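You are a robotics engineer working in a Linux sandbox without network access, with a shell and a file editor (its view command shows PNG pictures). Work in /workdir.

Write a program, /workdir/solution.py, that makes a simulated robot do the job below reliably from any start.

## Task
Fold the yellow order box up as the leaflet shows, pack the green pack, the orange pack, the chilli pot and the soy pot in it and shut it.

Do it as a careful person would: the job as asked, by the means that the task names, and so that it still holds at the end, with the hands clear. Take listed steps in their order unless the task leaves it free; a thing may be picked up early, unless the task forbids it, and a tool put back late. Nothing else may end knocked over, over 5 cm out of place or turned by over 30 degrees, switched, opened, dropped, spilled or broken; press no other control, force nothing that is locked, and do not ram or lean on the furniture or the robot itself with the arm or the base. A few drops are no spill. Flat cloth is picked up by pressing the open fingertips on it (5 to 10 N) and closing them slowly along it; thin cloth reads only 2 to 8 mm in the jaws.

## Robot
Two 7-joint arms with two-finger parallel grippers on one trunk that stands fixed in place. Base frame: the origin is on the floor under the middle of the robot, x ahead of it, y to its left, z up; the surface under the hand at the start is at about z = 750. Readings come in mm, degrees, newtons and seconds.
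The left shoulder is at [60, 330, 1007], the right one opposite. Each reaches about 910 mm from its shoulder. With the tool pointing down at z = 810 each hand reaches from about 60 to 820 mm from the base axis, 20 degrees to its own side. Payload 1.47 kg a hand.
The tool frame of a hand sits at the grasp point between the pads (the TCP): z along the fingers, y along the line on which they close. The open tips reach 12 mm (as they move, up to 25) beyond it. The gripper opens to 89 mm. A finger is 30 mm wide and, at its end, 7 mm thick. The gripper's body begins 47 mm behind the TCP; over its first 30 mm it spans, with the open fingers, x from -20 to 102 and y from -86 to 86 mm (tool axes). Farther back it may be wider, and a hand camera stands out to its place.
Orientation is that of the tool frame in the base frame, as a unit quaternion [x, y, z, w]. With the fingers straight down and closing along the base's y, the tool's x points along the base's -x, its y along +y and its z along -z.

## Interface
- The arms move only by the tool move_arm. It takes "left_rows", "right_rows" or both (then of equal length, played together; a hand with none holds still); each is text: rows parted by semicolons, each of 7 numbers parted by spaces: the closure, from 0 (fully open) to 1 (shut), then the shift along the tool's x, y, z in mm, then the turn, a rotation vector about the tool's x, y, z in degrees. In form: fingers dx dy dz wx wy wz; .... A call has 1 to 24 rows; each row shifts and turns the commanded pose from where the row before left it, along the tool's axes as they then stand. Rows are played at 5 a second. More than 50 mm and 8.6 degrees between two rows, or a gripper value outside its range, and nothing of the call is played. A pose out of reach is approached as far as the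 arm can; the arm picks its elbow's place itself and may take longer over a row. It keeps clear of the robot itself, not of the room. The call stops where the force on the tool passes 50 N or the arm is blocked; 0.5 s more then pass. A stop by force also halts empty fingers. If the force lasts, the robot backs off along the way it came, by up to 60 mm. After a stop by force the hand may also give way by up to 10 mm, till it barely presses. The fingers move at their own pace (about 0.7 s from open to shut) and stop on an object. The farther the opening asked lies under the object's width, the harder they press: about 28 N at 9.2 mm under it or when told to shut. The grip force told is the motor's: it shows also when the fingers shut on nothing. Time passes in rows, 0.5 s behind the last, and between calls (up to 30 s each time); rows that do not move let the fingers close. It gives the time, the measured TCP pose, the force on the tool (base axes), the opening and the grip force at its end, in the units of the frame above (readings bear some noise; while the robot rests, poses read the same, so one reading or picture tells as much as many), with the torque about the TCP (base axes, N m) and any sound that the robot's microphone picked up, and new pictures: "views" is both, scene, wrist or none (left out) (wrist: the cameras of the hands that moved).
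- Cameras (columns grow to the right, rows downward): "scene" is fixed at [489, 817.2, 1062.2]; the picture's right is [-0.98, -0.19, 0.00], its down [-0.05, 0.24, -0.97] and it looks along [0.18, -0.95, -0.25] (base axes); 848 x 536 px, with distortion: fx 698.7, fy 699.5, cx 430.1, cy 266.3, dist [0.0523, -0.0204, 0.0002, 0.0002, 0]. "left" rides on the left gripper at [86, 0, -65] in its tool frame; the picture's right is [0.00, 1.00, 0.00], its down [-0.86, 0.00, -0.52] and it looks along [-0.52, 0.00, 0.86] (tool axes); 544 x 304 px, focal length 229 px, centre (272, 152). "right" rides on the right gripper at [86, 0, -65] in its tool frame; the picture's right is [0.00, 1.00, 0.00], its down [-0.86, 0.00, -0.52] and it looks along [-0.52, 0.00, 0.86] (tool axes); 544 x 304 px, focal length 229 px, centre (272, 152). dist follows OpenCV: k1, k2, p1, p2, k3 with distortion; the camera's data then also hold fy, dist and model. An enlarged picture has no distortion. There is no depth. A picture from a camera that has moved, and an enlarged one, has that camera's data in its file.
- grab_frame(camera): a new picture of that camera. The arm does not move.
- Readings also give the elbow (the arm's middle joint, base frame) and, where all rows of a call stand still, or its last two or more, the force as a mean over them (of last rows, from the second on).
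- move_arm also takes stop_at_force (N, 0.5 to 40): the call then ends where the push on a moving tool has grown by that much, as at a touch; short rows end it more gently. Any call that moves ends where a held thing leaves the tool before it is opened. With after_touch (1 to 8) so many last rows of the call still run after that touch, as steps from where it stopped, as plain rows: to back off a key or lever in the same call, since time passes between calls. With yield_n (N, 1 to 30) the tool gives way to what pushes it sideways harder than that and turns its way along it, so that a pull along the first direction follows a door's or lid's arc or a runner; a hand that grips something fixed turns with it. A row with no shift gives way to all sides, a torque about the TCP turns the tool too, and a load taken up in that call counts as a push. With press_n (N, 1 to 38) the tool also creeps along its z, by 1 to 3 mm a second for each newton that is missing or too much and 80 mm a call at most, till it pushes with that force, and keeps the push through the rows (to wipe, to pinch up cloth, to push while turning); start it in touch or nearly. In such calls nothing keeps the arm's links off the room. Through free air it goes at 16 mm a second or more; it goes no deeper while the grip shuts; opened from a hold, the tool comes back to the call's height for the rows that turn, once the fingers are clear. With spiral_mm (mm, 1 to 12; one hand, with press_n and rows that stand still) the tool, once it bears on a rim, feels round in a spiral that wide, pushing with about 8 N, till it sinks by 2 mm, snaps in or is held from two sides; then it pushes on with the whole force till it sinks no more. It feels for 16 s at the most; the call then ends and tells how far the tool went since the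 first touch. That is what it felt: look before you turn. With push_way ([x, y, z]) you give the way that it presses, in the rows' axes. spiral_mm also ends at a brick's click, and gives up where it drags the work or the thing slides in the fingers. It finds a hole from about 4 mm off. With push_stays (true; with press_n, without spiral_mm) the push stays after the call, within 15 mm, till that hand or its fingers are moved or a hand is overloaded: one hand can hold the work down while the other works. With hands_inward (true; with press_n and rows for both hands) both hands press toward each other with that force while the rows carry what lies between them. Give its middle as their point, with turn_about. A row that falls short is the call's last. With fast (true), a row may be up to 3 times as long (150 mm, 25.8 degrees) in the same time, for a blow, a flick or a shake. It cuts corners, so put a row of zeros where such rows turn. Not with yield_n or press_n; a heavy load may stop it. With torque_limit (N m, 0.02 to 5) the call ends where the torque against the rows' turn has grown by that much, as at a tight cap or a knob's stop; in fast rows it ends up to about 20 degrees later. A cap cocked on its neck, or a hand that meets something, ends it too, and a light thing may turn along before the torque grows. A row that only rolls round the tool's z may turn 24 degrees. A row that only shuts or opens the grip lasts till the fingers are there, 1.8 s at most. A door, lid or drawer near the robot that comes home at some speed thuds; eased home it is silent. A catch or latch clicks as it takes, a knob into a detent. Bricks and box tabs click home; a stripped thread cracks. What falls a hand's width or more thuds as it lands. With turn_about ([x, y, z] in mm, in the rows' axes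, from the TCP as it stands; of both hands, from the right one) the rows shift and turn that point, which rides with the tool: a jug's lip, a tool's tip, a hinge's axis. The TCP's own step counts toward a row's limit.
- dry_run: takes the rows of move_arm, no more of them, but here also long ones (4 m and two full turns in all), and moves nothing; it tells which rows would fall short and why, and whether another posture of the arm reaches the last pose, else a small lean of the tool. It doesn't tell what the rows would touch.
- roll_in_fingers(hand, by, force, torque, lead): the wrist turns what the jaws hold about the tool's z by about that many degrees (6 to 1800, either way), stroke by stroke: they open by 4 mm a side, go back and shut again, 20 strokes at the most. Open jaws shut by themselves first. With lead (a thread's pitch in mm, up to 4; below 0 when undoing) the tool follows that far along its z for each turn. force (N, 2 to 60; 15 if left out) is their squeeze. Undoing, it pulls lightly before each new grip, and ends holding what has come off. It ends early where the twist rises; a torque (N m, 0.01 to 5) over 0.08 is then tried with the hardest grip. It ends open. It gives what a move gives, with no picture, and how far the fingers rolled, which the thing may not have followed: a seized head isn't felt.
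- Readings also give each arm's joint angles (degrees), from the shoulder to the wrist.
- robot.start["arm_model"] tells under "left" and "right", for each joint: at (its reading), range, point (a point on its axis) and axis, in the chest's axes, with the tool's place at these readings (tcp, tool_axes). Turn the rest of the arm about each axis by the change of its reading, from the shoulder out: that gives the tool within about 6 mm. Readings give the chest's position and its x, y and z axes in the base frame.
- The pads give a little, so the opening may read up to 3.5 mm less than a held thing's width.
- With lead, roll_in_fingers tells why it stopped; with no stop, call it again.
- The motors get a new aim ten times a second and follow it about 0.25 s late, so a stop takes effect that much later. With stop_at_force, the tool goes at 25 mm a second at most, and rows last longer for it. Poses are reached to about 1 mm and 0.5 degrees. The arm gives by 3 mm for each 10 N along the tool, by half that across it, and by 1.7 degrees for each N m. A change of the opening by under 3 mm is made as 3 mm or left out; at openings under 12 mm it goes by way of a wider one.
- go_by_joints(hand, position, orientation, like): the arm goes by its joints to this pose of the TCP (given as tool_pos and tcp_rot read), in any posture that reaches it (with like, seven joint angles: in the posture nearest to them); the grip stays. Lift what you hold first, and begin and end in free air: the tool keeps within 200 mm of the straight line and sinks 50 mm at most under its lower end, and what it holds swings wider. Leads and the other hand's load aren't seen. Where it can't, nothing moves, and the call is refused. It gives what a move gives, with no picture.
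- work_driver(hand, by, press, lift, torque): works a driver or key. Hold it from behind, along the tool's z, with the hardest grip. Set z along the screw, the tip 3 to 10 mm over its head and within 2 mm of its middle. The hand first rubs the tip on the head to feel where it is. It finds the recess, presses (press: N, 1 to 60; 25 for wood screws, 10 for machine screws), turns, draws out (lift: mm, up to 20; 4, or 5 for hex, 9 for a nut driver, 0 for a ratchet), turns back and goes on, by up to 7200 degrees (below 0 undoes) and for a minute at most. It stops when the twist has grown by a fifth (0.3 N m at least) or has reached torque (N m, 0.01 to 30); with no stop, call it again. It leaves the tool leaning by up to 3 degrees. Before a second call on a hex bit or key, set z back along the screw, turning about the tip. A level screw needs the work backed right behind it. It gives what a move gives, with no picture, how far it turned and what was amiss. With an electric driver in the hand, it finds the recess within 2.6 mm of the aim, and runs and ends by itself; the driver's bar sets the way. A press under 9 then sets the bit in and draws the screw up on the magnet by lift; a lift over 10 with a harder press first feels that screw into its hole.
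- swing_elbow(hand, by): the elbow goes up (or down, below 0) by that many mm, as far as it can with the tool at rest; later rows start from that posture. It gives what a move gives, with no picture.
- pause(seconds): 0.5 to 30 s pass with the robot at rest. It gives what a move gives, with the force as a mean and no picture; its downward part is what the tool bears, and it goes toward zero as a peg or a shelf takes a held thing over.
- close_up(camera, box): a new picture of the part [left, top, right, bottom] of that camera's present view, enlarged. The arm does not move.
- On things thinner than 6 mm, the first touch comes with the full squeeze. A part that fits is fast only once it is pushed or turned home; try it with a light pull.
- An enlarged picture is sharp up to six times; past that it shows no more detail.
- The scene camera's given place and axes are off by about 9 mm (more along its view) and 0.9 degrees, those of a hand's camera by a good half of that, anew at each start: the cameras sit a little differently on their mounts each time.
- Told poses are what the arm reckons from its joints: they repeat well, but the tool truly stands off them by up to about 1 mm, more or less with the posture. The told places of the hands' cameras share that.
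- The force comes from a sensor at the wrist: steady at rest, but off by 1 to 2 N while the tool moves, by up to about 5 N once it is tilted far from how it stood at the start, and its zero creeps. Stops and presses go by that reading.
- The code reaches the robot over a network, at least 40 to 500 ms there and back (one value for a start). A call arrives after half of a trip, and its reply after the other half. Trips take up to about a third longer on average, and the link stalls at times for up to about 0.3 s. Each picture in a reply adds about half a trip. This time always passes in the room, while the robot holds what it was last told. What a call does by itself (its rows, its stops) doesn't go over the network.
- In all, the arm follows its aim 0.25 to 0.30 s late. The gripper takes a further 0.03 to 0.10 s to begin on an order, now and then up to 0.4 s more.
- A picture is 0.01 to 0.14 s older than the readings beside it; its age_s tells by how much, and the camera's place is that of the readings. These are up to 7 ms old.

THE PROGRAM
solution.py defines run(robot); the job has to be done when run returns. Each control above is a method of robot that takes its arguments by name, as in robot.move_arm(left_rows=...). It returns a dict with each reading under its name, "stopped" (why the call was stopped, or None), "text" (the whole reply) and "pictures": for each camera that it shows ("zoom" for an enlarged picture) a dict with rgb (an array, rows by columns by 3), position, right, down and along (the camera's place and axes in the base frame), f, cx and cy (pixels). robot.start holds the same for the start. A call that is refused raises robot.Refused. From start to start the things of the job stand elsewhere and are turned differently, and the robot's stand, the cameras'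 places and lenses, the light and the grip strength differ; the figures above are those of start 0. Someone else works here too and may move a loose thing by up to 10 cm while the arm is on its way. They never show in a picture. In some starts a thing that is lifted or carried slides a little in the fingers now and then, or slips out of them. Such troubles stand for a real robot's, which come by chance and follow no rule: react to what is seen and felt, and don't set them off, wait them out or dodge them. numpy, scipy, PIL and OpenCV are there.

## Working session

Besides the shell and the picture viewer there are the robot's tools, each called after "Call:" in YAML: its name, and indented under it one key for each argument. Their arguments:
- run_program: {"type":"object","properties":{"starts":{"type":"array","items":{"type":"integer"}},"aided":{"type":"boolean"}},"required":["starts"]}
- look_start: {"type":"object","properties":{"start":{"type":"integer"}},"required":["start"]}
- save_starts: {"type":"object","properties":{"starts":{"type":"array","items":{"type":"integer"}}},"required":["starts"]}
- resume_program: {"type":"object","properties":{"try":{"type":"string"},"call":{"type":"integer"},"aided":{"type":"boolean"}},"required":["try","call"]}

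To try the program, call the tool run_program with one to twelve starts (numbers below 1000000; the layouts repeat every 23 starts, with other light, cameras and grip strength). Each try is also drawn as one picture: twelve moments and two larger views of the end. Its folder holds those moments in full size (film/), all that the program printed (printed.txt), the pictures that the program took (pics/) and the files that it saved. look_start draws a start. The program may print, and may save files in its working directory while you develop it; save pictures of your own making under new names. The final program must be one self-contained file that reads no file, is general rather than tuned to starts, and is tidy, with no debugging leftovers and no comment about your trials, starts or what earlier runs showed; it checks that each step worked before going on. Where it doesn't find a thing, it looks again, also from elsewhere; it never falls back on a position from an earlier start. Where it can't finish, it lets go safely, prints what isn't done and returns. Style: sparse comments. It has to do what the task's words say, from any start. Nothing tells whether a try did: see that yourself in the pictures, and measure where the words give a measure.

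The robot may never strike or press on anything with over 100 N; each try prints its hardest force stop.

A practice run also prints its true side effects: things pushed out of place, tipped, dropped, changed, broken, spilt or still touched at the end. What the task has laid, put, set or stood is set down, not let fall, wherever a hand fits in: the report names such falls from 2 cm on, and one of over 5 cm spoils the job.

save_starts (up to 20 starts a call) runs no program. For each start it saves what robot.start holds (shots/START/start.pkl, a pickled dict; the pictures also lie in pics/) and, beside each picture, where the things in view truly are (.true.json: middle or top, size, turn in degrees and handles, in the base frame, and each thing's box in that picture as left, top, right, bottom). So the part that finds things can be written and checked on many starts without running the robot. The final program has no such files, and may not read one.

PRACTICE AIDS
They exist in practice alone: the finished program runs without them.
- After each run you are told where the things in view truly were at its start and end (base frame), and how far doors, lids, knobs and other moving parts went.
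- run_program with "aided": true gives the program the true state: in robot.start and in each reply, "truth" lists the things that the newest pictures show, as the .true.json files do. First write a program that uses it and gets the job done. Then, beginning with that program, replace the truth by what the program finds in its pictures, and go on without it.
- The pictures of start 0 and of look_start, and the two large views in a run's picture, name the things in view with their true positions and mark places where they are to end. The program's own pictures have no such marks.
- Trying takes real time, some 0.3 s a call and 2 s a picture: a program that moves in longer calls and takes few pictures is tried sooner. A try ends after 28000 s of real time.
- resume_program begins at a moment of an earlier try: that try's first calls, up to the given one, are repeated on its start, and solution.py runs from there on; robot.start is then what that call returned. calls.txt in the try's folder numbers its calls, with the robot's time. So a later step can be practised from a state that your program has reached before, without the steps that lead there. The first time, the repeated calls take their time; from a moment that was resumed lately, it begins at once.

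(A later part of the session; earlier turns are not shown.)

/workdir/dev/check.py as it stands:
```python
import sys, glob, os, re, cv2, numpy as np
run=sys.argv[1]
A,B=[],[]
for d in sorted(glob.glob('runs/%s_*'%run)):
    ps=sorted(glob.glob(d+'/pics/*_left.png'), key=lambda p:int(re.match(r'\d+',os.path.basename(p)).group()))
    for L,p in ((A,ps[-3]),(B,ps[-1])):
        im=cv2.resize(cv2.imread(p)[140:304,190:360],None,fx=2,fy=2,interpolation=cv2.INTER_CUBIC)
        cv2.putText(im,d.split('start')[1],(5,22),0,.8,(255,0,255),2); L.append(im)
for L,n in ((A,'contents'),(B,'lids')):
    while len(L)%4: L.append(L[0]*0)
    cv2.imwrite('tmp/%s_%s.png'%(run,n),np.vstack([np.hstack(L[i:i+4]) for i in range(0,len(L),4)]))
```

Call:
run_program:
  starts: [215,216,217,218,219,220,221,222,223,224,225]

```text
start 215: the program ran to its end; ended at 1210 s after 438 calls; force stops 0; side effects: none; picture: runs/070_start215/film.png
truly, at the start (base frame, mm): yellow order box middle [388.0, 69.0, 751.0], turned -88.0 degrees; green pack middle [367.0, 392.0, 764.0], turned -78.0 degrees; yellow order box inside top [392.0, 69.0, 752.0], turned -88.0 degrees; orange pack middle [420.0, -227.0, 764.0], turned -80.0 degrees; chilli pot middle [528.0, 388.0, 764.0], turned -76.0 degrees; soy pot middle [509.0, -259.0, 764.0], turned -109.0 degrees; yellow order box left inner wall middle [380.0, 257.0, 751.0], turned to 0.0 degrees (shut 90.0, open 0.0); yellow order box left wall top middle [381.0, 226.0, 751.0], turned to 0.0 degrees (shut 90.0, open 0.0); yellow order box left back ear middle [468.0, 194.0, 751.0], turned to 0.0 degrees (shut 90.0, open 0.0); yellow order box left outer wall middle [382.0, 196.0, 751.0], turned to -0.0 degrees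 (shut 90.0, open 0.0); yellow order box left lid wing middle [558.0, 187.0, 751.0], turned to 0.0 degrees (shut 90.0, open 0.0); yellow order box left front ear middle [297.0, 187.0, 751.0], turned to -0.0 degrees (shut 90.0, open 0.0); yellow order box right inner wall middle [396.0, -119.0, 751.0], turned to 0.0 degrees (shut 90.0, open 0.0); yellow order box right wall top middle [394.0, -89.0, 751.0], turned to 0.0 degrees (shut 90.0, open 0.0); yellow order box right outer wall middle [393.0, -58.0, 751.0], turned to -0.0 degrees (shut 90.0, open 0.0); yellow order box back wall middle [475.0, 72.0, 751.0], turned to -0.0 degrees (shut 90.0, open 0.0)
truly, at the end (base frame, mm): yellow order box right wall top middle [482.0, -35.0, 808.0], turned to 93.6 degrees (shut 90.0, open 0.0); yellow order box left wall top middle [486.0, 157.0, 808.0], turned to 95.0 degrees (shut 90.0, open 0.0); yellow order box right outer wall middle [482.0, -37.0, 780.0], turned to 89.5 degrees (shut 90.0, open 0.0); yellow order box right lid wing middle [481.0, -27.0, 785.0], turned to 95.9 degrees (shut 90.0, open 0.0); yellow order box left outer wall middle [486.0, 160.0, 780.0], turned to 89.6 degrees (shut 90.0, open 0.0); yellow order box right inner wall middle [482.0, -32.0, 780.0], turned to 85.7 degrees (shut 90.0, open 0.0); yellow order box left lid wing middle [484.0, 146.0, 785.0], turned to 103.2 degrees (shut 90.0, open 0.0); yellow order box left inner wall middle [486.0, 155.0, 780.0], turned to 85.0 degrees (shut 90.0, open 0.0); yellow order box lid middle [484.0, 61.0, 806.0], turned to 91.1 degrees (shut 90.0, open 0.0); yellow order box back wall middle [542.0, 60.0, 780.0], turned to 90.9 degrees (shut 90.0, open 0.0); yellow order box front wall middle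 [425.0, 62.0, 779.0], turned to 89.3 degrees (shut 90.0, open 0.0); box leaflet middle [858.0, 82.0, 883.0], turned -86.0 degrees
truly, parts that move: yellow order box left inner wall turns from 90 (shut) to 0 (open) degrees: 0 at the start, 0 to 85.2 on the way, 85 at the end; yellow order box left wall top turns from 90 (shut) to 0 (open) degrees: 0 at the start, 0 to 103.4 on the way, 95 at the end; yellow order box left back ear turns from 90 (shut) to 0 (open) degrees: 0 at the start, -69.4 to 156.1 on the way, 89.5 at the end; yellow order box left outer wall turns from 90 (shut) to 0 (open) degrees: -0 at the start, -0 to 90.4 on the way, 89.6 at the end; yellow order box left lid wing turns from 90 (shut) to 0 (open) degrees: 0 at the start, 0 to 172 on the way, 103.2 at the end; yellow order box left front ear turns from 90 (shut) to 0 (open) degrees: -0 at the start, -0 to 158.4 on the way, 89.5 at the end; yellow order box right inner wall turns from 90 (shut) to 0 (open) degrees: 0 at the start, -0.3 to 106.2 on the way, 85.7 at the end; yellow order box right wall top turns from 90 (shut) to 0 (open) degrees: 0 at the start, -0.4 to 99 on the way, 93.6 at the end
The soy pot slipped out of the fingers.
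The box is folded, packed and shut.

start 216: the program ran to its end; ended at 1211 s after 423 calls; force stops 0; side effects: none; picture: runs/070_start216/film.png
truly, at the start (base frame, mm): yellow order box middle [375.0, -196.0, 751.0], turned -118.0 degrees; green pack middle [404.0, 162.0, 764.0], turned -102.0 degrees; yellow order box inside top [378.0, -198.0, 752.0], turned -118.0 degrees; orange pack middle [409.0, -417.0, 764.0], turned -61.0 degrees; chilli pot middle [517.0, 186.0, 764.0], turned -85.0 degrees; soy pot middle [544.0, -459.0, 764.0], turned -103.0 degrees; yellow order box left inner wall middle [464.0, -30.0, 751.0], turned to 0.0 degrees (shut 90.0, open 0.0); yellow order box left wall top middle [449.0, -57.0, 751.0], turned to 0.0 degrees (shut 90.0, open 0.0); yellow order box left outer wall middle [435.0, -84.0, 751.0], turned to -0.0 degrees (shut 90.0, open 0.0); yellow order box left front ear middle [357.0, -48.0, 751.0], turned to -0.0 degrees (shut 90.0, open 0.0); yellow order box left back ear middle [508.0, -129.0, 751.0], turned to 0.0 degrees (shut 90.0, open 0.0); yellow order box left lid wing middle [582.0, -180.0, 751.0], turned to 0.0 degrees (shut 90.0, open 0.0); yellow order box right lid wing middle [477.0, -377.0, 751.0], turned to 0.0 degrees (shut 90.0, open 0.0); yellow order box front wall middle [298.0, -155.0, 751.0], turned to 0.0 degrees (shut 90.0, open 0.0); yellow order box right back ear middle [393.0, -344.0, 751.0], turned to 0.0 degrees (shut 90.0, open 0.0); yellow order box back wall middle [452.0, -237.0, 751.0], turned to -0.0 degrees (shut 90.0, open 0.0)
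truly, at the end (base frame, mm): yellow order box left wall top middle [483.0, 80.0, 808.0], turned to 92.4 degrees (shut 90.0, open 0.0); yellow order box right wall top middle [483.0, -113.0, 808.0], turned to 89.9 degrees (shut 90.0, open 0.0); yellow order box left outer wall middle [483.0, 82.0, 780.0], turned to 89.5 degrees (shut 90.0, open 0.0); yellow order box right outer wall middle [482.0, -115.0, 780.0], turned to 89.6 degrees (shut 90.0, open 0.0); yellow order box right lid wing middle [482.0, -105.0, 785.0], turned to 94.7 degrees (shut 90.0, open 0.0); yellow order box left lid wing middle [482.0, 68.0, 785.0], turned to 103.2 degrees (shut 90.0, open 0.0); yellow order box left inner wall middle [483.0, 77.0, 780.0], turned to 86.9 degrees (shut 90.0, open 0.0); yellow order box right inner wall middle [483.0, -111.0, 780.0], turned to 90.2 degrees (shut 90.0, open 0.0); yellow order box lid middle [483.0, -17.0, 806.0], turned to 91.2 degrees (shut 90.0, open 0.0); yellow order box back wall middle [541.0, -17.0, 780.0], turned to 90.9 degrees (shut 90.0, open 0.0); yellow order box front wall middle [424.0, -16.0, 779.0], turned to 89.3 degrees (shut 90.0, open 0.0); box leaflet middle [809.0, -126.0, 883.0], turned -91.0 degrees
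truly, parts that move: yellow order box left inner wall turns from 90 (shut) to 0 (open) degrees: 0 at the start, 0 to 104.8 on the way, 86.9 at the end; yellow order box left wall top turns from 90 (shut) to 0 (open) degrees: 0 at the start, 0 to 103.4 on the way, 92.4 at the end; yellow order box left outer wall turns from 90 (shut) to 0 (open) degrees: -0 at the start, -0 to 90.4 on the way, 89.5 at the end; yellow order box left front ear turns from 90 (shut) to 0 (open) degrees: -0 at the start, -0 to 159.6 on the way, 89.5 at the end; yellow order box left back ear turns from 90 (shut) to 0 (open) degrees: 0 at the start, -70.3 to 155.8 on the way, 89.5 at the end; yellow order box left lid wing turns from 90 (shut) to 0 (open) degrees: 0 at the start, 0 to 172 on the way, 103.2 at the end; yellow order box right lid wing turns from 90 (shut) to 0 (open) degrees: 0 at the start, 0 to 172 on the way, 94.7 at the end; yellow order box front wall turns from 90 (shut) to 0 (open) degrees: 0 at the start, 0 to 134.8 on the way, 89.3 at the end
The box is folded, packed and shut.

start 217: the program ran to its end; ended at 1165 s after 437 calls; force stops 0; side effects: none; picture: runs/070_start217/film.png
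truly, at the start (base frame, mm): yellow order box middle [545.0, -35.0, 751.0], turned -52.0 degrees; green pack middle [527.0, 304.0, 764.0], turned -87.0 degrees; yellow order box inside top [548.0, -33.0, 752.0], turned -52.0 degrees; orange pack middle [540.0, -308.0, 764.0], turned -81.0 degrees; chilli pot middle [665.0, 292.0, 764.0], turned -94.0 degrees; soy pot middle [690.0, -356.0, 764.0], turned -83.0 degrees; yellow order box left inner wall middle [430.0, 113.0, 751.0], turned to 0.0 degrees (shut 90.0, open 0.0); yellow order box left wall top middle [448.0, 89.0, 751.0], turned to 0.0 degrees (shut 90.0, open 0.0); yellow order box left back ear middle [538.0, 113.0, 751.0], turned to 0.0 degrees (shut 90.0, open 0.0); yellow order box left outer wall middle [467.0, 65.0, 751.0], turned to -0.0 degrees (shut 90.0, open 0.0); yellow order box front wall middle [477.0, -88.0, 751.0], turned to 0.0 degrees (shut 90.0, open 0.0); yellow order box right front ear middle [552.0, -184.0, 751.0], turned to -0.0 degrees (shut 90.0, open 0.0); yellow order box left lid wing middle [615.0, 160.0, 751.0], turned to 0.0 degrees (shut 90.0, open 0.0); yellow order box left front ear middle [403.0, 9.0, 751.0], turned to -0.0 degrees (shut 90.0, open 0.0); yellow order box back wall middle [614.0, 18.0, 751.0], turned to -0.0 degrees (shut 90.0, open 0.0); yellow order box lid middle [682.0, 71.0, 751.0], turned to 0.0 degrees (shut 90.0, open 0.0)
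truly, at the end (base frame, mm): yellow order box right wall top middle [489.0, -111.0, 808.0], turned to 92.2 degrees (shut 90.0, open 0.0); yellow order box left wall top middle [486.0, 82.0, 808.0], turned to 94.6 degrees (shut 90.0, open 0.0); yellow order box right outer wall middle [489.0, -113.0, 780.0], turned to 89.6 degrees (shut 90.0, open 0.0); yellow order box right lid wing middle [487.0, -103.0, 785.0], turned to 94.9 degrees (shut 90.0, open 0.0); yellow order box left outer wall middle [486.0, 84.0, 780.0], turned to 89.6 degrees (shut 90.0, open 0.0); yellow order box right inner wall middle [489.0, -108.0, 780.0], turned to 87.5 degrees (shut 90.0, open 0.0); yellow order box left lid wing middle [485.0, 70.0, 785.0], turned to 103.2 degrees (shut 90.0, open 0.0); yellow order box left inner wall middle [486.0, 79.0, 780.0], turned to 84.7 degrees (shut 90.0, open 0.0); yellow order box lid middle [488.0, -15.0, 806.0], turned to 91.1 degrees (shut 90.0, open 0.0); yellow order box back wall middle [545.0, -14.0, 780.0], turned to 90.9 degrees (shut 90.0, open 0.0); yellow order box front wall middle [429.0, -15.0, 779.0], turned to 89.3 degrees (shut 90.0, open 0.0); yellow order box tuck flap middle [431.0, -15.0, 778.0], turned to 88.4 degrees (shut 90.0, open 0.0)
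truly, parts that move: yellow order box left inner wall turns from 90 (shut) to 0 (open) degrees: 0 at the start, 0 to 104.4 on the way, 84.7 at the end; yellow order box left wall top turns from 90 (shut) to 0 (open) degrees: 0 at the start, 0 to 103.4 on the way, 94.6 at the end; yellow order box left back ear turns from 90 (shut) to 0 (open) degrees: 0 at the start, -54.4 to 158.1 on the way, 89.5 at the end; yellow order box left outer wall turns from 90 (shut) to 0 (open) degrees: -0 at the start, -0 to 90.4 on the way, 89.6 at the end; yellow order box front wall turns from 90 (shut) to 0 (open) degrees: 0 at the start, 0 to 135.2 on the way, 89.3 at the end; yellow order box right front ear turns from 90 (shut) to 0 (open) degrees: -0 at the start, -0.1 to 157.4 on the way, 89.5 at the end; yellow order box left lid wing turns from 90 (shut) to 0 (open) degrees: 0 at the start, 0 to 172 on the way, 103.2 at the end; yellow order box left front ear turns from 90 (shut) to 0 (open) degrees: -0 at the start, -0 to 157.4 on the way, 89.5 at the end
The soy pot slipped out of the fingers.
The box is folded, packed and shut.

start 218: the program ran to its end; ended at 1207 s after 428 calls; force stops 0; side effects: none; picture: runs/070_start218/film.png
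truly, at the start (base frame, mm): yellow order box middle [463.0, -54.0, 751.0], turned -98.0 degrees; green pack middle [458.0, 266.0, 764.0], turned -79.0 degrees; yellow order box inside top [467.0, -55.0, 752.0], turned -98.0 degrees; orange pack middle [462.0, -354.0, 764.0], turned -81.0 degrees; chilli pot middle [578.0, 300.0, 764.0], turned -102.0 degrees; soy pot middle [580.0, -314.0, 764.0], turned -89.0 degrees; yellow order box right back ear middle [531.0, -187.0, 751.0], turned to 0.0 degrees (shut 90.0, open 0.0); yellow order box right inner wall middle [437.0, -241.0, 751.0], turned to 0.0 degrees (shut 90.0, open 0.0); yellow order box right wall top middle [441.0, -211.0, 751.0], turned to 0.0 degrees (shut 90.0, open 0.0); yellow order box right lid wing middle [621.0, -189.0, 751.0], turned to 0.0 degrees (shut 90.0, open 0.0); yellow order box right outer wall middle [446.0, -180.0, 751.0], turned to -0.0 degrees (shut 90.0, open 0.0); yellow order box back wall middle [549.0, -66.0, 751.0], turned to -0.0 degrees (shut 90.0, open 0.0); yellow order box right front ear middle [362.0, -163.0, 751.0], turned to -0.0 degrees (shut 90.0, open 0.0); yellow order box lid middle [634.0, -78.0, 751.0], turned to -0.0 degrees (shut 90.0, open 0.0); yellow order box left inner wall middle [489.0, 132.0, 751.0], turned to 0.0 degrees (shut 90.0, open 0.0); yellow order box left wall top middle [485.0, 102.0, 751.0], turned to 0.0 degrees (shut 90.0, open 0.0)
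truly, at the end (base frame, mm): yellow order box left wall top middle [481.0, 82.0, 808.0], turned to 94.8 degrees (shut 90.0, open 0.0); yellow order box right wall top middle [490.0, -110.0, 808.0], turned to 94.4 degrees (shut 90.0, open 0.0); yellow order box left outer wall middle [481.0, 85.0, 780.0], turned to 89.6 degrees (shut 90.0, open 0.0); yellow order box right outer wall middle [490.0, -112.0, 780.0], turned to 89.6 degrees (shut 90.0, open 0.0); yellow order box right lid wing middle [488.0, -102.0, 785.0], turned to 95.1 degrees (shut 90.0, open 0.0); yellow order box left lid wing middle [480.0, 71.0, 785.0], turned to 103.2 degrees (shut 90.0, open 0.0); yellow order box left inner wall middle [481.0, 79.0, 780.0], turned to 84.4 degrees (shut 90.0, open 0.0); yellow order box right inner wall middle [490.0, -108.0, 780.0], turned to 85.7 degrees (shut 90.0, open 0.0); yellow order box lid middle [486.0, -14.0, 806.0], turned to 90.8 degrees (shut 90.0, open 0.0); yellow order box back wall middle [544.0, -11.0, 780.0], turned to 91.2 degrees (shut 90.0, open 0.0); yellow order box front wall middle [427.0, -17.0, 779.0], turned to 89.2 degrees (shut 90.0, open 0.0)
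truly, parts that move: yellow order box right back ear turns from 90 (shut) to 0 (open) degrees: 0 at the start, -70.7 to 157.5 on the way, 89.5 at the end; yellow order box right inner wall turns from 90 (shut) to 0 (open) degrees: 0 at the start, -0.1 to 102.7 on the way, 85.7 at the end; yellow order box right wall top turns from 90 (shut) to 0 (open) degrees: 0 at the start, -0.3 to 101.5 on the way, 94.4 at the end; yellow order box right lid wing turns from 90 (shut) to 0 (open) degrees: 0 at the start, 0 to 172 on the way, 95.1 at the end; yellow order box right outer wall turns from 90 (shut) to 0 (open) degrees: -0 at the start, -0 to 90.4 on the way, 89.6 at the end; yellow order box back wall turns from 90 (shut) to 0 (open) degrees: -0 at the start, -0 to 165.6 on the way, 91.2 at the end; yellow order box right front ear turns from 90 (shut) to 0 (open) degrees: -0 at the start, -0.1 to 159.1 on the way, 89.5 at the end; yellow order box lid turns from 90 (shut) to 0 (open) degrees: -0 at the start, -4.8 to 90.8 on the way, 90.8 at the end
The box is folded, packed and shut.

start 219: the program ran to its end; ended at 1167 s after 425 calls; force stops 0; side effects: none; picture: runs/070_start219/film.png
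truly, at the start (base frame, mm): yellow order box middle [563.0, -90.0, 751.0], turned -109.0 degrees; green pack middle [574.0, 252.0, 764.0], turned -99.0 degrees; yellow order box inside top [567.0, -92.0, 752.0], turned -109.0 degrees; orange pack middle [604.0, -354.0, 764.0], turned -105.0 degrees; chilli pot middle [716.0, 268.0, 764.0], turned -53.0 degrees; soy pot middle [704.0, -352.0, 764.0], turned -103.0 degrees; yellow order box left front ear middle [522.0, 53.0, 751.0], turned to -0.0 degrees (shut 90.0, open 0.0); yellow order box front wall middle [481.0, -62.0, 751.0], turned to 0.0 degrees (shut 90.0, open 0.0); yellow order box left outer wall middle [605.0, 30.0, 751.0], turned to -0.0 degrees (shut 90.0, open 0.0); yellow order box left wall top middle [615.0, 59.0, 751.0], turned to 0.0 degrees (shut 90.0, open 0.0); yellow order box left inner wall middle [625.0, 87.0, 751.0], turned to 0.0 degrees (shut 90.0, open 0.0); yellow order box right front ear middle [443.0, -177.0, 751.0], turned to -0.0 degrees (shut 90.0, open 0.0); yellow order box right wall top middle [512.0, -239.0, 751.0], turned to 0.0 degrees (shut 90.0, open 0.0); yellow order box right inner wall middle [502.0, -268.0, 751.0], turned to 0.0 degrees (shut 90.0, open 0.0); yellow order box right outer wall middle [522.0, -210.0, 751.0], turned to -0.0 degrees (shut 90.0, open 0.0); yellow order box left back ear middle [684.0, -3.0, 751.0], turned to 0.0 degrees (shut 90.0, open 0.0)
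truly, at the end (base frame, mm): yellow order box right wall top middle [532.0, -116.0, 808.0], turned to 94.6 degrees (shut 90.0, open 0.0); yellow order box left wall top middle [541.0, 76.0, 808.0], turned to 94.6 degrees (shut 90.0, open 0.0); yellow order box right outer wall middle [532.0, -119.0, 780.0], turned to 89.6 degrees (shut 90.0, open 0.0); yellow order box right lid wing middle [532.0, -108.0, 785.0], turned to 95.1 degrees (shut 90.0, open 0.0); yellow order box left outer wall middle [541.0, 78.0, 780.0], turned to 89.6 degrees (shut 90.0, open 0.0); yellow order box right inner wall middle [532.0, -113.0, 780.0], turned to 84.7 degrees (shut 90.0, open 0.0); yellow order box left lid wing middle [540.0, 65.0, 785.0], turned to 103.2 degrees (shut 90.0, open 0.0); yellow order box left inner wall middle [541.0, 73.0, 780.0], turned to 84.7 degrees (shut 90.0, open 0.0); yellow order box lid middle [537.0, -20.0, 806.0], turned to 91.3 degrees (shut 90.0, open 0.0); yellow order box back wall middle [595.0, -23.0, 780.0], turned to 90.8 degrees (shut 90.0, open 0.0); yellow order box front wall middle [478.0, -17.0, 779.0], turned to 89.3 degrees (shut 90.0, open 0.0); yellow order box tuck flap middle [480.0, -18.0, 778.0], turned to 88.3 degrees (shut 90.0, open 0.0)
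truly, parts that move: yellow order box left front ear turns from 90 (shut) to 0 (open) degrees: -0 at the start, -0.1 to 158 on the way, 89.5 at the end; yellow order box front wall turns from 90 (shut) to 0 (open) degrees: 0 at the start, 0 to 136.9 on the way, 89.3 at the end; yellow order box left outer wall turns from 90 (shut) to 0 (open) degrees: -0 at the start, -0 to 90.4 on the way, 89.6 at the end; yellow order box left wall top turns from 90 (shut) to 0 (open) degrees: 0 at the start, 0 to 103.4 on the way, 94.6 at the end; yellow order box left inner wall turns from 90 (shut) to 0 (open) degrees: 0 at the start, 0 to 102.2 on the way, 84.7 at the end; yellow order box right front ear turns from 90 (shut) to 0 (open) degrees: -0 at the start, -0.1 to 159.5 on the way, 89.5 at the end; yellow order box right wall top turns from 90 (shut) to 0 (open) degrees: 0 at the start, -0.3 to 101.7 on the way, 94.6 at the end; yellow order box right inner wall turns from 90 (shut) to 0 (open) degrees: 0 at the start, -0.2 to 102.6 on the way, 84.7 at the end
The green pack slipped out of the fingers.
The box is folded, packed and shut.

start 220: the program ran to its end; ended at 1078 s after 398 calls; force stops 0; side effects: none; picture: runs/070_start220/film.png
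truly, at the start (base frame, mm): yellow order box middle [567.0, 32.0, 751.0], turned -98.0 degrees; green pack middle [517.0, 317.0, 764.0], turned -77.0 degrees; yellow order box inside top [571.0, 32.0, 752.0], turned -98.0 degrees; orange pack middle [537.0, -335.0, 764.0], turned -116.0 degrees; chilli pot middle [674.0, 298.0, 764.0], turned -80.0 degrees; soy pot middle [646.0, -359.0, 764.0], turned -61.0 degrees; yellow order box left front ear middle [501.0, 165.0, 751.0], turned to -0.0 degrees (shut 90.0, open 0.0); yellow order box left inner wall middle [595.0, 219.0, 751.0], turned to 0.0 degrees (shut 90.0, open 0.0); yellow order box left wall top middle [590.0, 189.0, 751.0], turned to 0.0 degrees (shut 90.0, open 0.0); yellow order box left outer wall middle [586.0, 158.0, 751.0], turned to -0.0 degrees (shut 90.0, open 0.0); yellow order box front wall middle [481.0, 45.0, 751.0], turned to 0.0 degrees (shut 90.0, open 0.0); yellow order box right front ear middle [465.0, -75.0, 751.0], turned to -0.0 degrees (shut 90.0, open 0.0); yellow order box right inner wall middle [539.0, -154.0, 751.0], turned to 0.0 degrees (shut 90.0, open 0.0); yellow order box right wall top middle [544.0, -124.0, 751.0], turned to 0.0 degrees (shut 90.0, open 0.0); yellow order box left back ear middle [670.0, 140.0, 751.0], turned to 0.0 degrees (shut 90.0, open 0.0); yellow order box right outer wall middle [548.0, -93.0, 751.0], turned to -0.0 degrees (shut 90.0, open 0.0)
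truly, at the end (base frame, mm): yellow order box right wall top middle [488.0, -119.0, 808.0], turned to 92.2 degrees (shut 90.0, open 0.0); yellow order box left wall top middle [482.0, 74.0, 808.0], turned to 95.5 degrees (shut 90.0, open 0.0); yellow order box right outer wall middle [488.0, -121.0, 780.0], turned to 89.5 degrees (shut 90.0, open 0.0); yellow order box right lid wing middle [487.0, -110.0, 785.0], turned to 95.3 degrees (shut 90.0, open 0.0); yellow order box left outer wall middle [482.0, 76.0, 780.0], turned to 89.6 degrees (shut 90.0, open 0.0); yellow order box right inner wall middle [488.0, -116.0, 780.0], turned to 87.1 degrees (shut 90.0, open 0.0); yellow order box left lid wing middle [482.0, 63.0, 785.0], turned to 103.2 degrees (shut 90.0, open 0.0); yellow order box left inner wall middle [482.0, 71.0, 780.0], turned to 83.8 degrees (shut 90.0, open 0.0); yellow order box lid middle [486.0, -22.0, 806.0], turned to 91.1 degrees (shut 90.0, open 0.0); yellow order box back wall middle [543.0, -21.0, 780.0], turned to 90.9 degrees (shut 90.0, open 0.0); yellow order box front wall middle [427.0, -24.0, 779.0], turned to 89.3 degrees (shut 90.0, open 0.0); yellow order box tuck flap middle [429.0, -24.0, 778.0], turned to 88.4 degrees (shut 90.0, open 0.0)
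truly, parts that move: yellow order box left front ear turns from 90 (shut) to 0 (open) degrees: -0 at the start, -0 to 159.4 on the way, 89.5 at the end; yellow order box left inner wall turns from 90 (shut) to 0 (open) degrees: 0 at the start, 0 to 102 on the way, 83.8 at the end; yellow order box left wall top turns from 90 (shut) to 0 (open) degrees: 0 at the start, 0 to 103 on the way, 95.5 at the end; yellow order box left outer wall turns from 90 (shut) to 0 (open) degrees: -0 at the start, -0 to 90.4 on the way, 89.6 at the end; yellow order box front wall turns from 90 (shut) to 0 (open) degrees: 0 at the start, 0 to 134.7 on the way, 89.3 at the end; yellow order box right front ear turns from 90 (shut) to 0 (open) degrees: -0 at the start, -0 to 159 on the way, 89.5 at the end; yellow order box right inner wall turns from 90 (shut) to 0 (open) degrees: 0 at the start, -0.1 to 102 on the way, 87.1 at the end; yellow order box right wall top turns from 90 (shut) to 0 (open) degrees: 0 at the start, -0.2 to 102.1 on the way, 92.2 at the end
The box is folded, packed and shut.

start 221: the program ran to its end; ended at 1114 s after 428 calls; force stops 0; side effects: none; picture: runs/070_start221/film.png
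truly, at the start (base frame, mm): yellow order box middle [558.0, 54.0, 751.0], turned -106.0 degrees; green pack middle [603.0, 325.0, 764.0], turned -109.0 degrees; yellow order box inside top [562.0, 53.0, 752.0], turned -106.0 degrees; orange pack middle [571.0, -280.0, 764.0], turned -127.0 degrees; chilli pot middle [704.0, 361.0, 764.0], turned -100.0 degrees; soy pot middle [709.0, -263.0, 764.0], turned -94.0 degrees; yellow order box right inner wall middle [507.0, -127.0, 751.0], turned to 0.0 degrees (shut 90.0, open 0.0); yellow order box right wall top middle [516.0, -98.0, 751.0], turned to 0.0 degrees (shut 90.0, open 0.0); yellow order box right front ear middle [443.0, -40.0, 751.0], turned to -0.0 degrees (shut 90.0, open 0.0); yellow order box right outer wall middle [524.0, -68.0, 751.0], turned to -0.0 degrees (shut 90.0, open 0.0); yellow order box left front ear middle [508.0, 194.0, 751.0], turned to -0.0 degrees (shut 90.0, open 0.0); yellow order box right back ear middle [608.0, -86.0, 751.0], turned to 0.0 degrees (shut 90.0, open 0.0); yellow order box left inner wall middle [608.0, 235.0, 751.0], turned to 0.0 degrees (shut 90.0, open 0.0); yellow order box left wall top middle [600.0, 206.0, 751.0], turned to 0.0 degrees (shut 90.0, open 0.0); yellow order box left outer wall middle [592.0, 176.0, 751.0], turned to -0.0 degrees (shut 90.0, open 0.0); yellow order box front wall middle [474.0, 77.0, 751.0], turned to 0.0 degrees (shut 90.0, open 0.0)
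truly, at the end (base frame, mm): yellow order box right wall top middle [535.0, -60.0, 808.0], turned to 91.8 degrees (shut 90.0, open 0.0); yellow order box left wall top middle [530.0, 132.0, 808.0], turned to 91.7 degrees (shut 90.0, open 0.0); yellow order box right outer wall middle [535.0, -63.0, 780.0], turned to 89.5 degrees (shut 90.0, open 0.0); yellow order box left outer wall middle [530.0, 134.0, 780.0], turned to 89.6 degrees (shut 90.0, open 0.0); yellow order box right lid wing middle [533.0, -52.0, 785.0], turned to 94.6 degrees (shut 90.0, open 0.0); yellow order box left lid wing middle [530.0, 121.0, 785.0], turned to 103.2 degrees (shut 90.0, open 0.0); yellow order box left inner wall middle [531.0, 130.0, 780.0], turned to 88.1 degrees (shut 90.0, open 0.0); yellow order box right inner wall middle [535.0, -57.0, 780.0], turned to 87.5 degrees (shut 90.0, open 0.0); yellow order box left front ear middle [497.0, 131.0, 778.0], turned to 89.5 degrees (shut 90.0, open 0.0); yellow order box lid middle [533.0, 36.0, 806.0], turned to 91.2 degrees (shut 90.0, open 0.0); yellow order box back wall middle [591.0, 37.0, 780.0], turned to 90.8 degrees (shut 90.0, open 0.0); yellow order box front wall middle [474.0, 35.0, 779.0], turned to 89.3 degrees (shut 90.0, open 0.0); yellow order box tuck flap middle [476.0, 35.0, 778.0], turned to 88.3 degrees (shut 90.0, open 0.0)
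truly, parts that move: yellow order box right inner wall turns from 90 (shut) to 0 (open) degrees: 0 at the start, -0.2 to 103.5 on the way, 87.5 at the end; yellow order box right wall top turns from 90 (shut) to 0 (open) degrees: 0 at the start, -0.4 to 102.4 on the way, 91.8 at the end; yellow order box right front ear turns from 90 (shut) to 0 (open) degrees: -0 at the start, -0 to 160.3 on the way, 89.5 at the end; yellow order box right outer wall turns from 90 (shut) to 0 (open) degrees: -0 at the start, -0 to 90.4 on the way, 89.5 at the end; yellow order box left front ear turns from 90 (shut) to 0 (open) degrees: -0 at the start, -0 to 158.2 on the way, 89.5 at the end; yellow order box right back ear turns from 90 (shut) to 0 (open) degrees: 0 at the start, -49.9 to 157.7 on the way, 89.5 at the end; yellow order box left inner wall turns from 90 (shut) to 0 (open) degrees: 0 at the start, 0 to 104.4 on the way, 88.1 at the end; yellow order box left wall top turns from 90 (shut) to 0 (open) degrees: 0 at the start, 0 to 103.4 on the way, 91.7 at the end
The green pack slipped out of the fingers.
The green pack slipped out of the fingers.
The box is folded, packed and shut.

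start 222: the program ran to its end; ended at 1158 s after 439 calls; force stops 0; side effects: none; picture: runs/070_start222/film.png
truly, at the start (base frame, mm): yellow order box middle [462.0, -15.0, 751.0], turned -93.0 degrees; green pack middle [469.0, 332.0, 764.0], turned -81.0 degrees; yellow order box inside top [466.0, -15.0, 752.0], turned -93.0 degrees; orange pack middle [470.0, -276.0, 764.0], turned -63.0 degrees; chilli pot middle [644.0, 312.0, 764.0], turned -120.0 degrees; soy pot middle [597.0, -294.0, 764.0], turned -87.0 degrees; yellow order box right outer wall middle [454.0, -142.0, 751.0], turned to -0.0 degrees (shut 90.0, open 0.0); yellow order box right wall top middle [453.0, -172.0, 751.0], turned to 0.0 degrees (shut 90.0, open 0.0); yellow order box right inner wall middle [451.0, -203.0, 751.0], turned to 0.0 degrees (shut 90.0, open 0.0); yellow order box right front ear middle [369.0, -131.0, 751.0], turned to -0.0 degrees (shut 90.0, open 0.0); yellow order box right back ear middle [540.0, -142.0, 751.0], turned to 0.0 degrees (shut 90.0, open 0.0); yellow order box front wall middle [376.0, -10.0, 751.0], turned to 0.0 degrees (shut 90.0, open 0.0); yellow order box back wall middle [549.0, -20.0, 751.0], turned to -0.0 degrees (shut 90.0, open 0.0); yellow order box right lid wing middle [630.0, -137.0, 751.0], turned to 0.0 degrees (shut 90.0, open 0.0); yellow order box left inner wall middle [473.0, 173.0, 751.0], turned to 0.0 degrees (shut 90.0, open 0.0); yellow order box left wall top middle [472.0, 143.0, 751.0], turned to 0.0 degrees (shut 90.0, open 0.0)
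truly, at the end (base frame, mm): yellow order box right wall top middle [484.0, -72.0, 808.0], turned to 86.8 degrees (shut 90.0, open 0.0); yellow order box left wall top middle [475.0, 120.0, 808.0], turned to 95.3 degrees (shut 90.0, open 0.0); yellow order box right outer wall middle [484.0, -74.0, 780.0], turned to 89.5 degrees (shut 90.0, open 0.0); yellow order box right lid wing middle [482.0, -64.0, 785.0], turned to 95.0 degrees (shut 90.0, open 0.0); yellow order box right inner wall middle [483.0, -69.0, 780.0], turned to 92.5 degrees (shut 90.0, open 0.0); yellow order box left outer wall middle [475.0, 122.0, 780.0], turned to 89.6 degrees (shut 90.0, open 0.0); yellow order box left lid wing middle [474.0, 109.0, 785.0], turned to 103.2 degrees (shut 90.0, open 0.0); yellow order box left inner wall middle [475.0, 117.0, 780.0], turned to 83.9 degrees (shut 90.0, open 0.0); yellow order box lid middle [479.0, 24.0, 806.0], turned to 91.0 degrees (shut 90.0, open 0.0); yellow order box back wall middle [537.0, 27.0, 780.0], turned to 91.0 degrees (shut 90.0, open 0.0); yellow order box front wall middle [421.0, 21.0, 779.0], turned to 89.3 degrees (shut 90.0, open 0.0)
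truly, parts that move: yellow order box right outer wall turns from 90 (shut) to 0 (open) degrees: -0 at the start, -0 to 90.4 on the way, 89.5 at the end; yellow order box right wall top turns from 90 (shut) to 0 (open) degrees: 0 at the start, -0.2 to 88.1 on the way, 86.8 at the end; yellow order box right inner wall turns from 90 (shut) to 0 (open) degrees: 0 at the start, -0.1 to 106.9 on the way, 92.5 at the end; yellow order box right front ear turns from 90 (shut) to 0 (open) degrees: -0 at the start, -0 to 158.7 on the way, 89.5 at the end; yellow order box right back ear turns from 90 (shut) to 0 (open) degrees: 0 at the start, -48.9 to 152.8 on the way, 89.5 at the end; yellow order box front wall turns from 90 (shut) to 0 (open) degrees: 0 at the start, 0 to 134.8 on the way, 89.3 at the end; yellow order box back wall turns from 90 (shut) to 0 (open) degrees: -0 at the start, -0 to 159.4 on the way, 91 at the end; yellow order box right lid wing turns from 90 (shut) to 0 (open) degrees: 0 at the start, -1.1 to 172 on the way, 95 at the end
Interrupted: the left hand was stopped: out of reach, approached as far as the arm can: row 1 (row 1: the arm would meet the robot's body; short by 14.0 mm and 0.0 degrees)
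The box is folded, packed and shut.

start 223: the program ran to its end; ended at 1087 s after 422 calls; force stops 0; side effects: none; picture: runs/070_start223/film.png
truly, at the start (base frame, mm): yellow order box middle [590.0, -24.0, 751.0], turned -124.0 degrees; green pack middle [600.0, 264.0, 764.0], turned -64.0 degrees; yellow order box inside top [594.0, -27.0, 752.0], turned -124.0 degrees; orange pack middle [607.0, -394.0, 764.0], turned -101.0 degrees; chilli pot middle [692.0, 256.0, 764.0], turned -91.0 degrees; soy pot middle [705.0, -406.0, 764.0], turned -98.0 degrees; yellow order box right inner wall middle [485.0, -180.0, 751.0], turned to 0.0 degrees (shut 90.0, open 0.0); yellow order box right wall top middle [502.0, -155.0, 751.0], turned to 0.0 degrees (shut 90.0, open 0.0); yellow order box right outer wall middle [519.0, -130.0, 751.0], turned to -0.0 degrees (shut 90.0, open 0.0); yellow order box right front ear middle [451.0, -77.0, 751.0], turned to -0.0 degrees (shut 90.0, open 0.0); yellow order box left front ear middle [588.0, 124.0, 751.0], turned to -0.0 degrees (shut 90.0, open 0.0); yellow order box front wall middle [519.0, 24.0, 751.0], turned to 0.0 degrees (shut 90.0, open 0.0); yellow order box right back ear middle [593.0, -173.0, 751.0], turned to 0.0 degrees (shut 90.0, open 0.0); yellow order box left outer wall middle [662.0, 81.0, 751.0], turned to -0.0 degrees (shut 90.0, open 0.0); yellow order box left wall top middle [679.0, 106.0, 751.0], turned to 0.0 degrees (shut 90.0, open 0.0); yellow order box right lid wing middle [673.0, -215.0, 751.0], turned to 0.0 degrees (shut 90.0, open 0.0)
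truly, at the end (base frame, mm): yellow order box left wall top middle [543.0, 76.0, 808.0], turned to 94.9 degrees (shut 90.0, open 0.0); yellow order box right wall top middle [533.0, -116.0, 808.0], turned to 87.0 degrees (shut 90.0, open 0.0); yellow order box left outer wall middle [543.0, 78.0, 780.0], turned to 89.6 degrees (shut 90.0, open 0.0); yellow order box left lid wing middle [541.0, 65.0, 785.0], turned to 103.2 degrees (shut 90.0, open 0.0); yellow order box right outer wall middle [533.0, -118.0, 780.0], turned to 89.5 degrees (shut 90.0, open 0.0); yellow order box right lid wing middle [532.0, -108.0, 785.0], turned to 94.5 degrees (shut 90.0, open 0.0); yellow order box left inner wall middle [542.0, 74.0, 780.0], turned to 85.0 degrees (shut 90.0, open 0.0); yellow order box right inner wall middle [533.0, -113.0, 780.0], turned to 92.2 degrees (shut 90.0, open 0.0); yellow order box left front ear middle [510.0, 78.0, 778.0], turned to 89.5 degrees (shut 90.0, open 0.0); yellow order box lid middle [538.0, -20.0, 806.0], turned to 90.8 degrees (shut 90.0, open 0.0); yellow order box back wall middle [596.0, -23.0, 780.0], turned to 91.3 degrees (shut 90.0, open 0.0); yellow order box front wall middle [479.0, -17.0, 779.0], turned to 89.1 degrees (shut 90.0, open 0.0); yellow order box tuck flap middle [481.0, -17.0, 778.0], turned to 88.8 degrees (shut 90.0, open 0.0)
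truly, parts that move: yellow order box right inner wall turns from 90 (shut) to 0 (open) degrees: 0 at the start, -0.4 to 93.1 on the way, 92.2 at the end; yellow order box right wall top turns from 90 (shut) to 0 (open) degrees: 0 at the start, -0.3 to 95.2 on the way, 87 at the end; yellow order box right outer wall turns from 90 (shut) to 0 (open) degrees: -0 at the start, -0.1 to 90.4 on the way, 89.5 at the end; yellow order box right front ear turns from 90 (shut) to 0 (open) degrees: -0 at the start, -0 to 159.6 on the way, 89.5 at the end; yellow order box left front ear turns from 90 (shut) to 0 (open) degrees: -0 at the start, -0 to 158.6 on the way, 89.5 at the end; yellow order box front wall turns from 90 (shut) to 0 (open) degrees: 0 at the start, 0 to 134.5 on the way, 89.1 at the end; yellow order box right back ear turns from 90 (shut) to 0 (open) degrees: 0 at the start, -52.5 to 154.2 on the way, 89.5 at the end; yellow order box left outer wall turns from 90 (shut) to 0 (open) degrees: -0 at the start, -0 to 90.4 on the way, 89.6 at the end
The box is folded, packed and shut.

start 224: the program ran to its end; ended at 1341 s after 480 calls; force stops 0; side effects: none; picture: runs/070_start224/film.png
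truly, at the start (base frame, mm): yellow order box middle [446.0, -88.0, 751.0], turned -54.0 degrees; green pack middle [423.0, 210.0, 764.0], turned -98.0 degrees; yellow order box inside top [449.0, -86.0, 752.0], turned -54.0 degrees; orange pack middle [433.0, -429.0, 764.0], turned -97.0 degrees; chilli pot middle [581.0, 218.0, 764.0], turned -96.0 degrees; soy pot middle [584.0, -457.0, 764.0], turned -80.0 degrees; yellow order box right front ear middle [448.0, -237.0, 751.0], turned to -0.0 degrees (shut 90.0, open 0.0); yellow order box right outer wall middle [520.0, -191.0, 751.0], turned to -0.0 degrees (shut 90.0, open 0.0); yellow order box right wall top middle [538.0, -216.0, 751.0], turned to 0.0 degrees (shut 90.0, open 0.0); yellow order box front wall middle [375.0, -139.0, 751.0], turned to 0.0 degrees (shut 90.0, open 0.0); yellow order box right inner wall middle [556.0, -241.0, 751.0], turned to 0.0 degrees (shut 90.0, open 0.0); yellow order box left inner wall middle [336.0, 64.0, 751.0], turned to 0.0 degrees (shut 90.0, open 0.0); yellow order box left wall top middle [353.0, 40.0, 751.0], turned to 0.0 degrees (shut 90.0, open 0.0); yellow order box left back ear middle [444.0, 61.0, 751.0], turned to 0.0 degrees (shut 90.0, open 0.0); yellow order box left outer wall middle [371.0, 15.0, 751.0], turned to -0.0 degrees (shut 90.0, open 0.0); yellow order box right back ear middle [586.0, -137.0, 751.0], turned to 0.0 degrees (shut 90.0, open 0.0)
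truly, at the end (base frame, mm): yellow order box right wall top middle [488.0, -107.0, 808.0], turned to 86.9 degrees (shut 90.0, open 0.0); yellow order box left wall top middle [480.0, 85.0, 808.0], turned to 93.0 degrees (shut 90.0, open 0.0); yellow order box right outer wall middle [488.0, -109.0, 780.0], turned to 89.5 degrees (shut 90.0, open 0.0); yellow order box left outer wall middle [480.0, 88.0, 780.0], turned to 89.6 degrees (shut 90.0, open 0.0); yellow order box right lid wing middle [487.0, -97.0, 785.0], turned to 101.4 degrees (shut 90.0, open 0.0); yellow order box right inner wall middle [488.0, -104.0, 780.0], turned to 92.4 degrees (shut 90.0, open 0.0); yellow order box left lid wing middle [480.0, 74.0, 785.0], turned to 103.2 degrees (shut 90.0, open 0.0); yellow order box left inner wall middle [480.0, 83.0, 780.0], turned to 87.0 degrees (shut 90.0, open 0.0); yellow order box lid middle [484.0, -11.0, 806.0], turned to 91.1 degrees (shut 90.0, open 0.0); yellow order box back wall middle [542.0, -8.0, 780.0], turned to 90.9 degrees (shut 90.0, open 0.0); yellow order box front wall middle [425.0, -13.0, 779.0], turned to 89.3 degrees (shut 90.0, open 0.0); yellow order box tuck flap middle [427.0, -13.0, 778.0], turned to 88.4 degrees (shut 90.0, open 0.0); box leaflet middle [870.0, -91.0, 883.0], turned -83.0 degrees
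truly, parts that move: yellow order box right front ear turns from 90 (shut) to 0 (open) degrees: -0 at the start, -0 to 160.5 on the way, 89.5 at the end; yellow order box right outer wall turns from 90 (shut) to 0 (open) degrees: -0 at the start, -0.1 to 90.4 on the way, 89.5 at the end; yellow order box right wall top turns from 90 (shut) to 0 (open) degrees: 0 at the start, -0.3 to 88.7 on the way, 86.9 at the end; yellow order box front wall turns from 90 (shut) to 0 (open) degrees: 0 at the start, 0 to 134.1 on the way, 89.3 at the end; yellow order box right inner wall turns from 90 (shut) to 0 (open) degrees: 0 at the start, -0.4 to 110.5 on the way, 92.4 at the end; yellow order box left inner wall turns from 90 (shut) to 0 (open) degrees: 0 at the start, 0 to 105.8 on the way, 87 at the end; yellow order box left wall top turns from 90 (shut) to 0 (open) degrees: 0 at the start, 0 to 103.3 on the way, 93 at the end; yellow order box left back ear turns from 90 (shut) to 0 (open) degrees: 0 at the start, -44.3 to 155.8 on the way, 89.5 at the end
The chilli pot slipped out of the fingers.
The box is folded, packed and shut.

start 225: the program ran to its end; ended at 1141 s after 392 calls; force stops 0; side effects: none; picture: runs/070_start225/film.png
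truly, at the start (base frame, mm): yellow order box middle [574.0, -153.0, 751.0], turned -88.0 degrees; green pack middle [541.0, 204.0, 764.0], turned -86.0 degrees; yellow order box inside top [578.0, -153.0, 752.0], turned -88.0 degrees; orange pack middle [528.0, -431.0, 764.0], turned -101.0 degrees; chilli pot middle [645.0, 212.0, 764.0], turned -77.0 degrees; soy pot middle [687.0, -407.0, 764.0], turned -111.0 degrees; yellow order box left front ear middle [484.0, -35.0, 751.0], turned to -0.0 degrees (shut 90.0, open 0.0); yellow order box left inner wall middle [567.0, 35.0, 751.0], turned to 0.0 degrees (shut 90.0, open 0.0); yellow order box left wall top middle [568.0, 5.0, 751.0], turned to 0.0 degrees (shut 90.0, open 0.0); yellow order box left outer wall middle [569.0, -26.0, 751.0], turned to -0.0 degrees (shut 90.0, open 0.0); yellow order box left back ear middle [655.0, -28.0, 751.0], turned to 0.0 degrees (shut 90.0, open 0.0); yellow order box front wall middle [488.0, -156.0, 751.0], turned to 0.0 degrees (shut 90.0, open 0.0); yellow order box right front ear middle [494.0, -278.0, 751.0], turned to -0.0 degrees (shut 90.0, open 0.0); yellow order box right outer wall middle [580.0, -280.0, 751.0], turned to -0.0 degrees (shut 90.0, open 0.0); yellow order box right wall top middle [581.0, -310.0, 751.0], turned to 0.0 degrees (shut 90.0, open 0.0); yellow order box back wall middle [661.0, -149.0, 751.0], turned to -0.0 degrees (shut 90.0, open 0.0)
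truly, at the end (base frame, mm): yellow order box right wall top middle [493.0, -116.0, 808.0], turned to 90.0 degrees (shut 90.0, open 0.0); yellow order box left wall top middle [495.0, 77.0, 808.0], turned to 89.4 degrees (shut 90.0, open 0.0); yellow order box right outer wall middle [493.0, -118.0, 780.0], turned to 89.6 degrees (shut 90.0, open 0.0); yellow order box right lid wing middle [492.0, -107.0, 785.0], turned to 96.1 degrees (shut 90.0, open 0.0); yellow order box right inner wall middle [493.0, -113.0, 780.0], turned to 90.1 degrees (shut 90.0, open 0.0); yellow order box left outer wall middle [495.0, 79.0, 780.0], turned to 89.5 degrees (shut 90.0, open 0.0); yellow order box left lid wing middle [494.0, 65.0, 785.0], turned to 103.2 degrees (shut 90.0, open 0.0); yellow order box left inner wall middle [495.0, 74.0, 780.0], turned to 89.9 degrees (shut 90.0, open 0.0); yellow order box lid middle [494.0, -20.0, 806.0], turned to 91.0 degrees (shut 90.0, open 0.0); yellow order box back wall middle [552.0, -20.0, 780.0], turned to 91.1 degrees (shut 90.0, open 0.0); yellow order box front wall middle [435.0, -19.0, 779.0], turned to 89.3 degrees (shut 90.0, open 0.0); yellow order box tuck flap middle [437.0, -19.0, 778.0], turned to 88.6 degrees (shut 90.0, open 0.0)
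truly, parts that move: yellow order box left front ear turns from 90 (shut) to 0 (open) degrees: -0 at the start, -0.1 to 156.4 on the way, 89.5 at the end; yellow order box left inner wall turns from 90 (shut) to 0 (open) degrees: 0 at the start, 0 to 90.2 on the way, 89.9 at the end; yellow order box left wall top turns from 90 (shut) to 0 (open) degrees: 0 at the start, 0 to 103.5 on the way, 89.4 at the end; yellow order box left outer wall turns from 90 (shut) to 0 (open) degrees: -0 at the start, -0 to 90.4 on the way, 89.5 at the end; yellow order box left back ear turns from 90 (shut) to 0 (open) degrees: 0 at the start, -64.1 to 157.9 on the way, 89.5 at the end; yellow order box front wall turns from 90 (shut) to 0 (open) degrees: 0 at the start, 0 to 136.1 on the way, 89.3 at the end; yellow order box right front ear turns from 90 (shut) to 0 (open) degrees: -0 at the start, -0.1 to 159.2 on the way, 89.5 at the end; yellow order box right outer wall turns from 90 (shut) to 0 (open) degrees: -0 at the start, -0 to 90.4 on the way, 89.6 at the end
The box is folded, packed and shut.
```

```bash
cd /workdir; python3 dev/check.py 070; cmp solution.py final_069.py && echo same; grep -n '#' solution.py; grep -nE 'open\(|pickle|truth|import |print\(' solution.py; grep -c . runs/069_*/printed.txt runs/070_*/printed.txt | tr '\n' ' '; cat runs/069_*/printed.txt runs/070_*/printed.txt | sort | uniq -c
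```

```text
same
44:# ---------------------------------------------------------------- the blank
45:# Box frame: origin on the table under the middle of the floor, x to the right, y toward the lid.
92:# name: (width, colour)
107:# ---------------------------------------------------------------- the arms
287:            # Card that comes away from a pushing finger is also reported as a lost load.
295:# ---------------------------------------------------------------- pictures
597:# ---------------------------------------------------------------- the job
601:# Stances for park: camera's heading, distance from the middle, place along the box.
649:            # A wrist that has folded over the other way is turned back well clear of the box.
864:            # The fingers give a little before the blank follows them.
988:        # Leaning outward first takes the wrist round its stretched posture.
999:        # Far from the shoulder, the elbow has to stand out a little for the wrist to lean toward the robot.
1138:                # From one side alone, a fallen pot's lid and foot look alike.
1243:        # Beside a pot, only the thin ends of the fingers fit in between the packs.
1:import re
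3:import numpy as np
4:import cv2
5:from scipy.optimize import least_squares
6:from scipy.spatial.transform import Rotation as Rot
709:            print('Interrupted:', trouble)
1038:            print('No click was heard from the %s wall; a look will tell whether it stays up.' % NAME[s])
1159:            print('The %s slipped out of the fingers.' % name)
1546:        print('The box is folded, packed and shut.')
1548:        print('Stopped: %s. Not done: %s.' % (trouble, '; '.join(name for name, _ in steps)))
1552:            print('The hands could not draw back:', trouble)
runs/069_start203/printed.txt:1 runs/069_start204/printed.txt:1 runs/069_start205/printed.txt:2 runs/069_start206/printed.txt:2 runs/069_start207/printed.txt:1 runs/069_start208/printed.txt:1 runs/069_start209/printed.txt:1 runs/069_start210/printed.txt:1 runs/069_start211/printed.txt:1 runs/069_start212/printed.txt:1 runs/069_start213/printed.txt:1 runs/069_start214/printed.txt:2 runs/070_start215/printed.txt:2 runs/070_start216/printed.txt:1 runs/070_start217/printed.txt:2 runs/070_start218/printed.txt:1 runs/070_start219/printed.txt:2 runs/070_start220/printed.txt:1 runs/070_start221/printed.txt:3 runs/070_start222/printed.txt:2 runs/070_start223/printed.txt:1 runs/070_start224/printed.txt:2 runs/070_start225/printed.txt:1       1 Interrupted: the left hand was stopped: out of reach, approached as far as the arm can: row 1 (row 1: the arm would meet the robot's body; short by 14.0 mm and 0.0 degrees)
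     23 The box is folded, packed and shut.
      2 The chilli pot slipped out of the fingers.
      4 The green pack slipped out of the fingers.
      3 The soy pot slipped out of the fingers.
```

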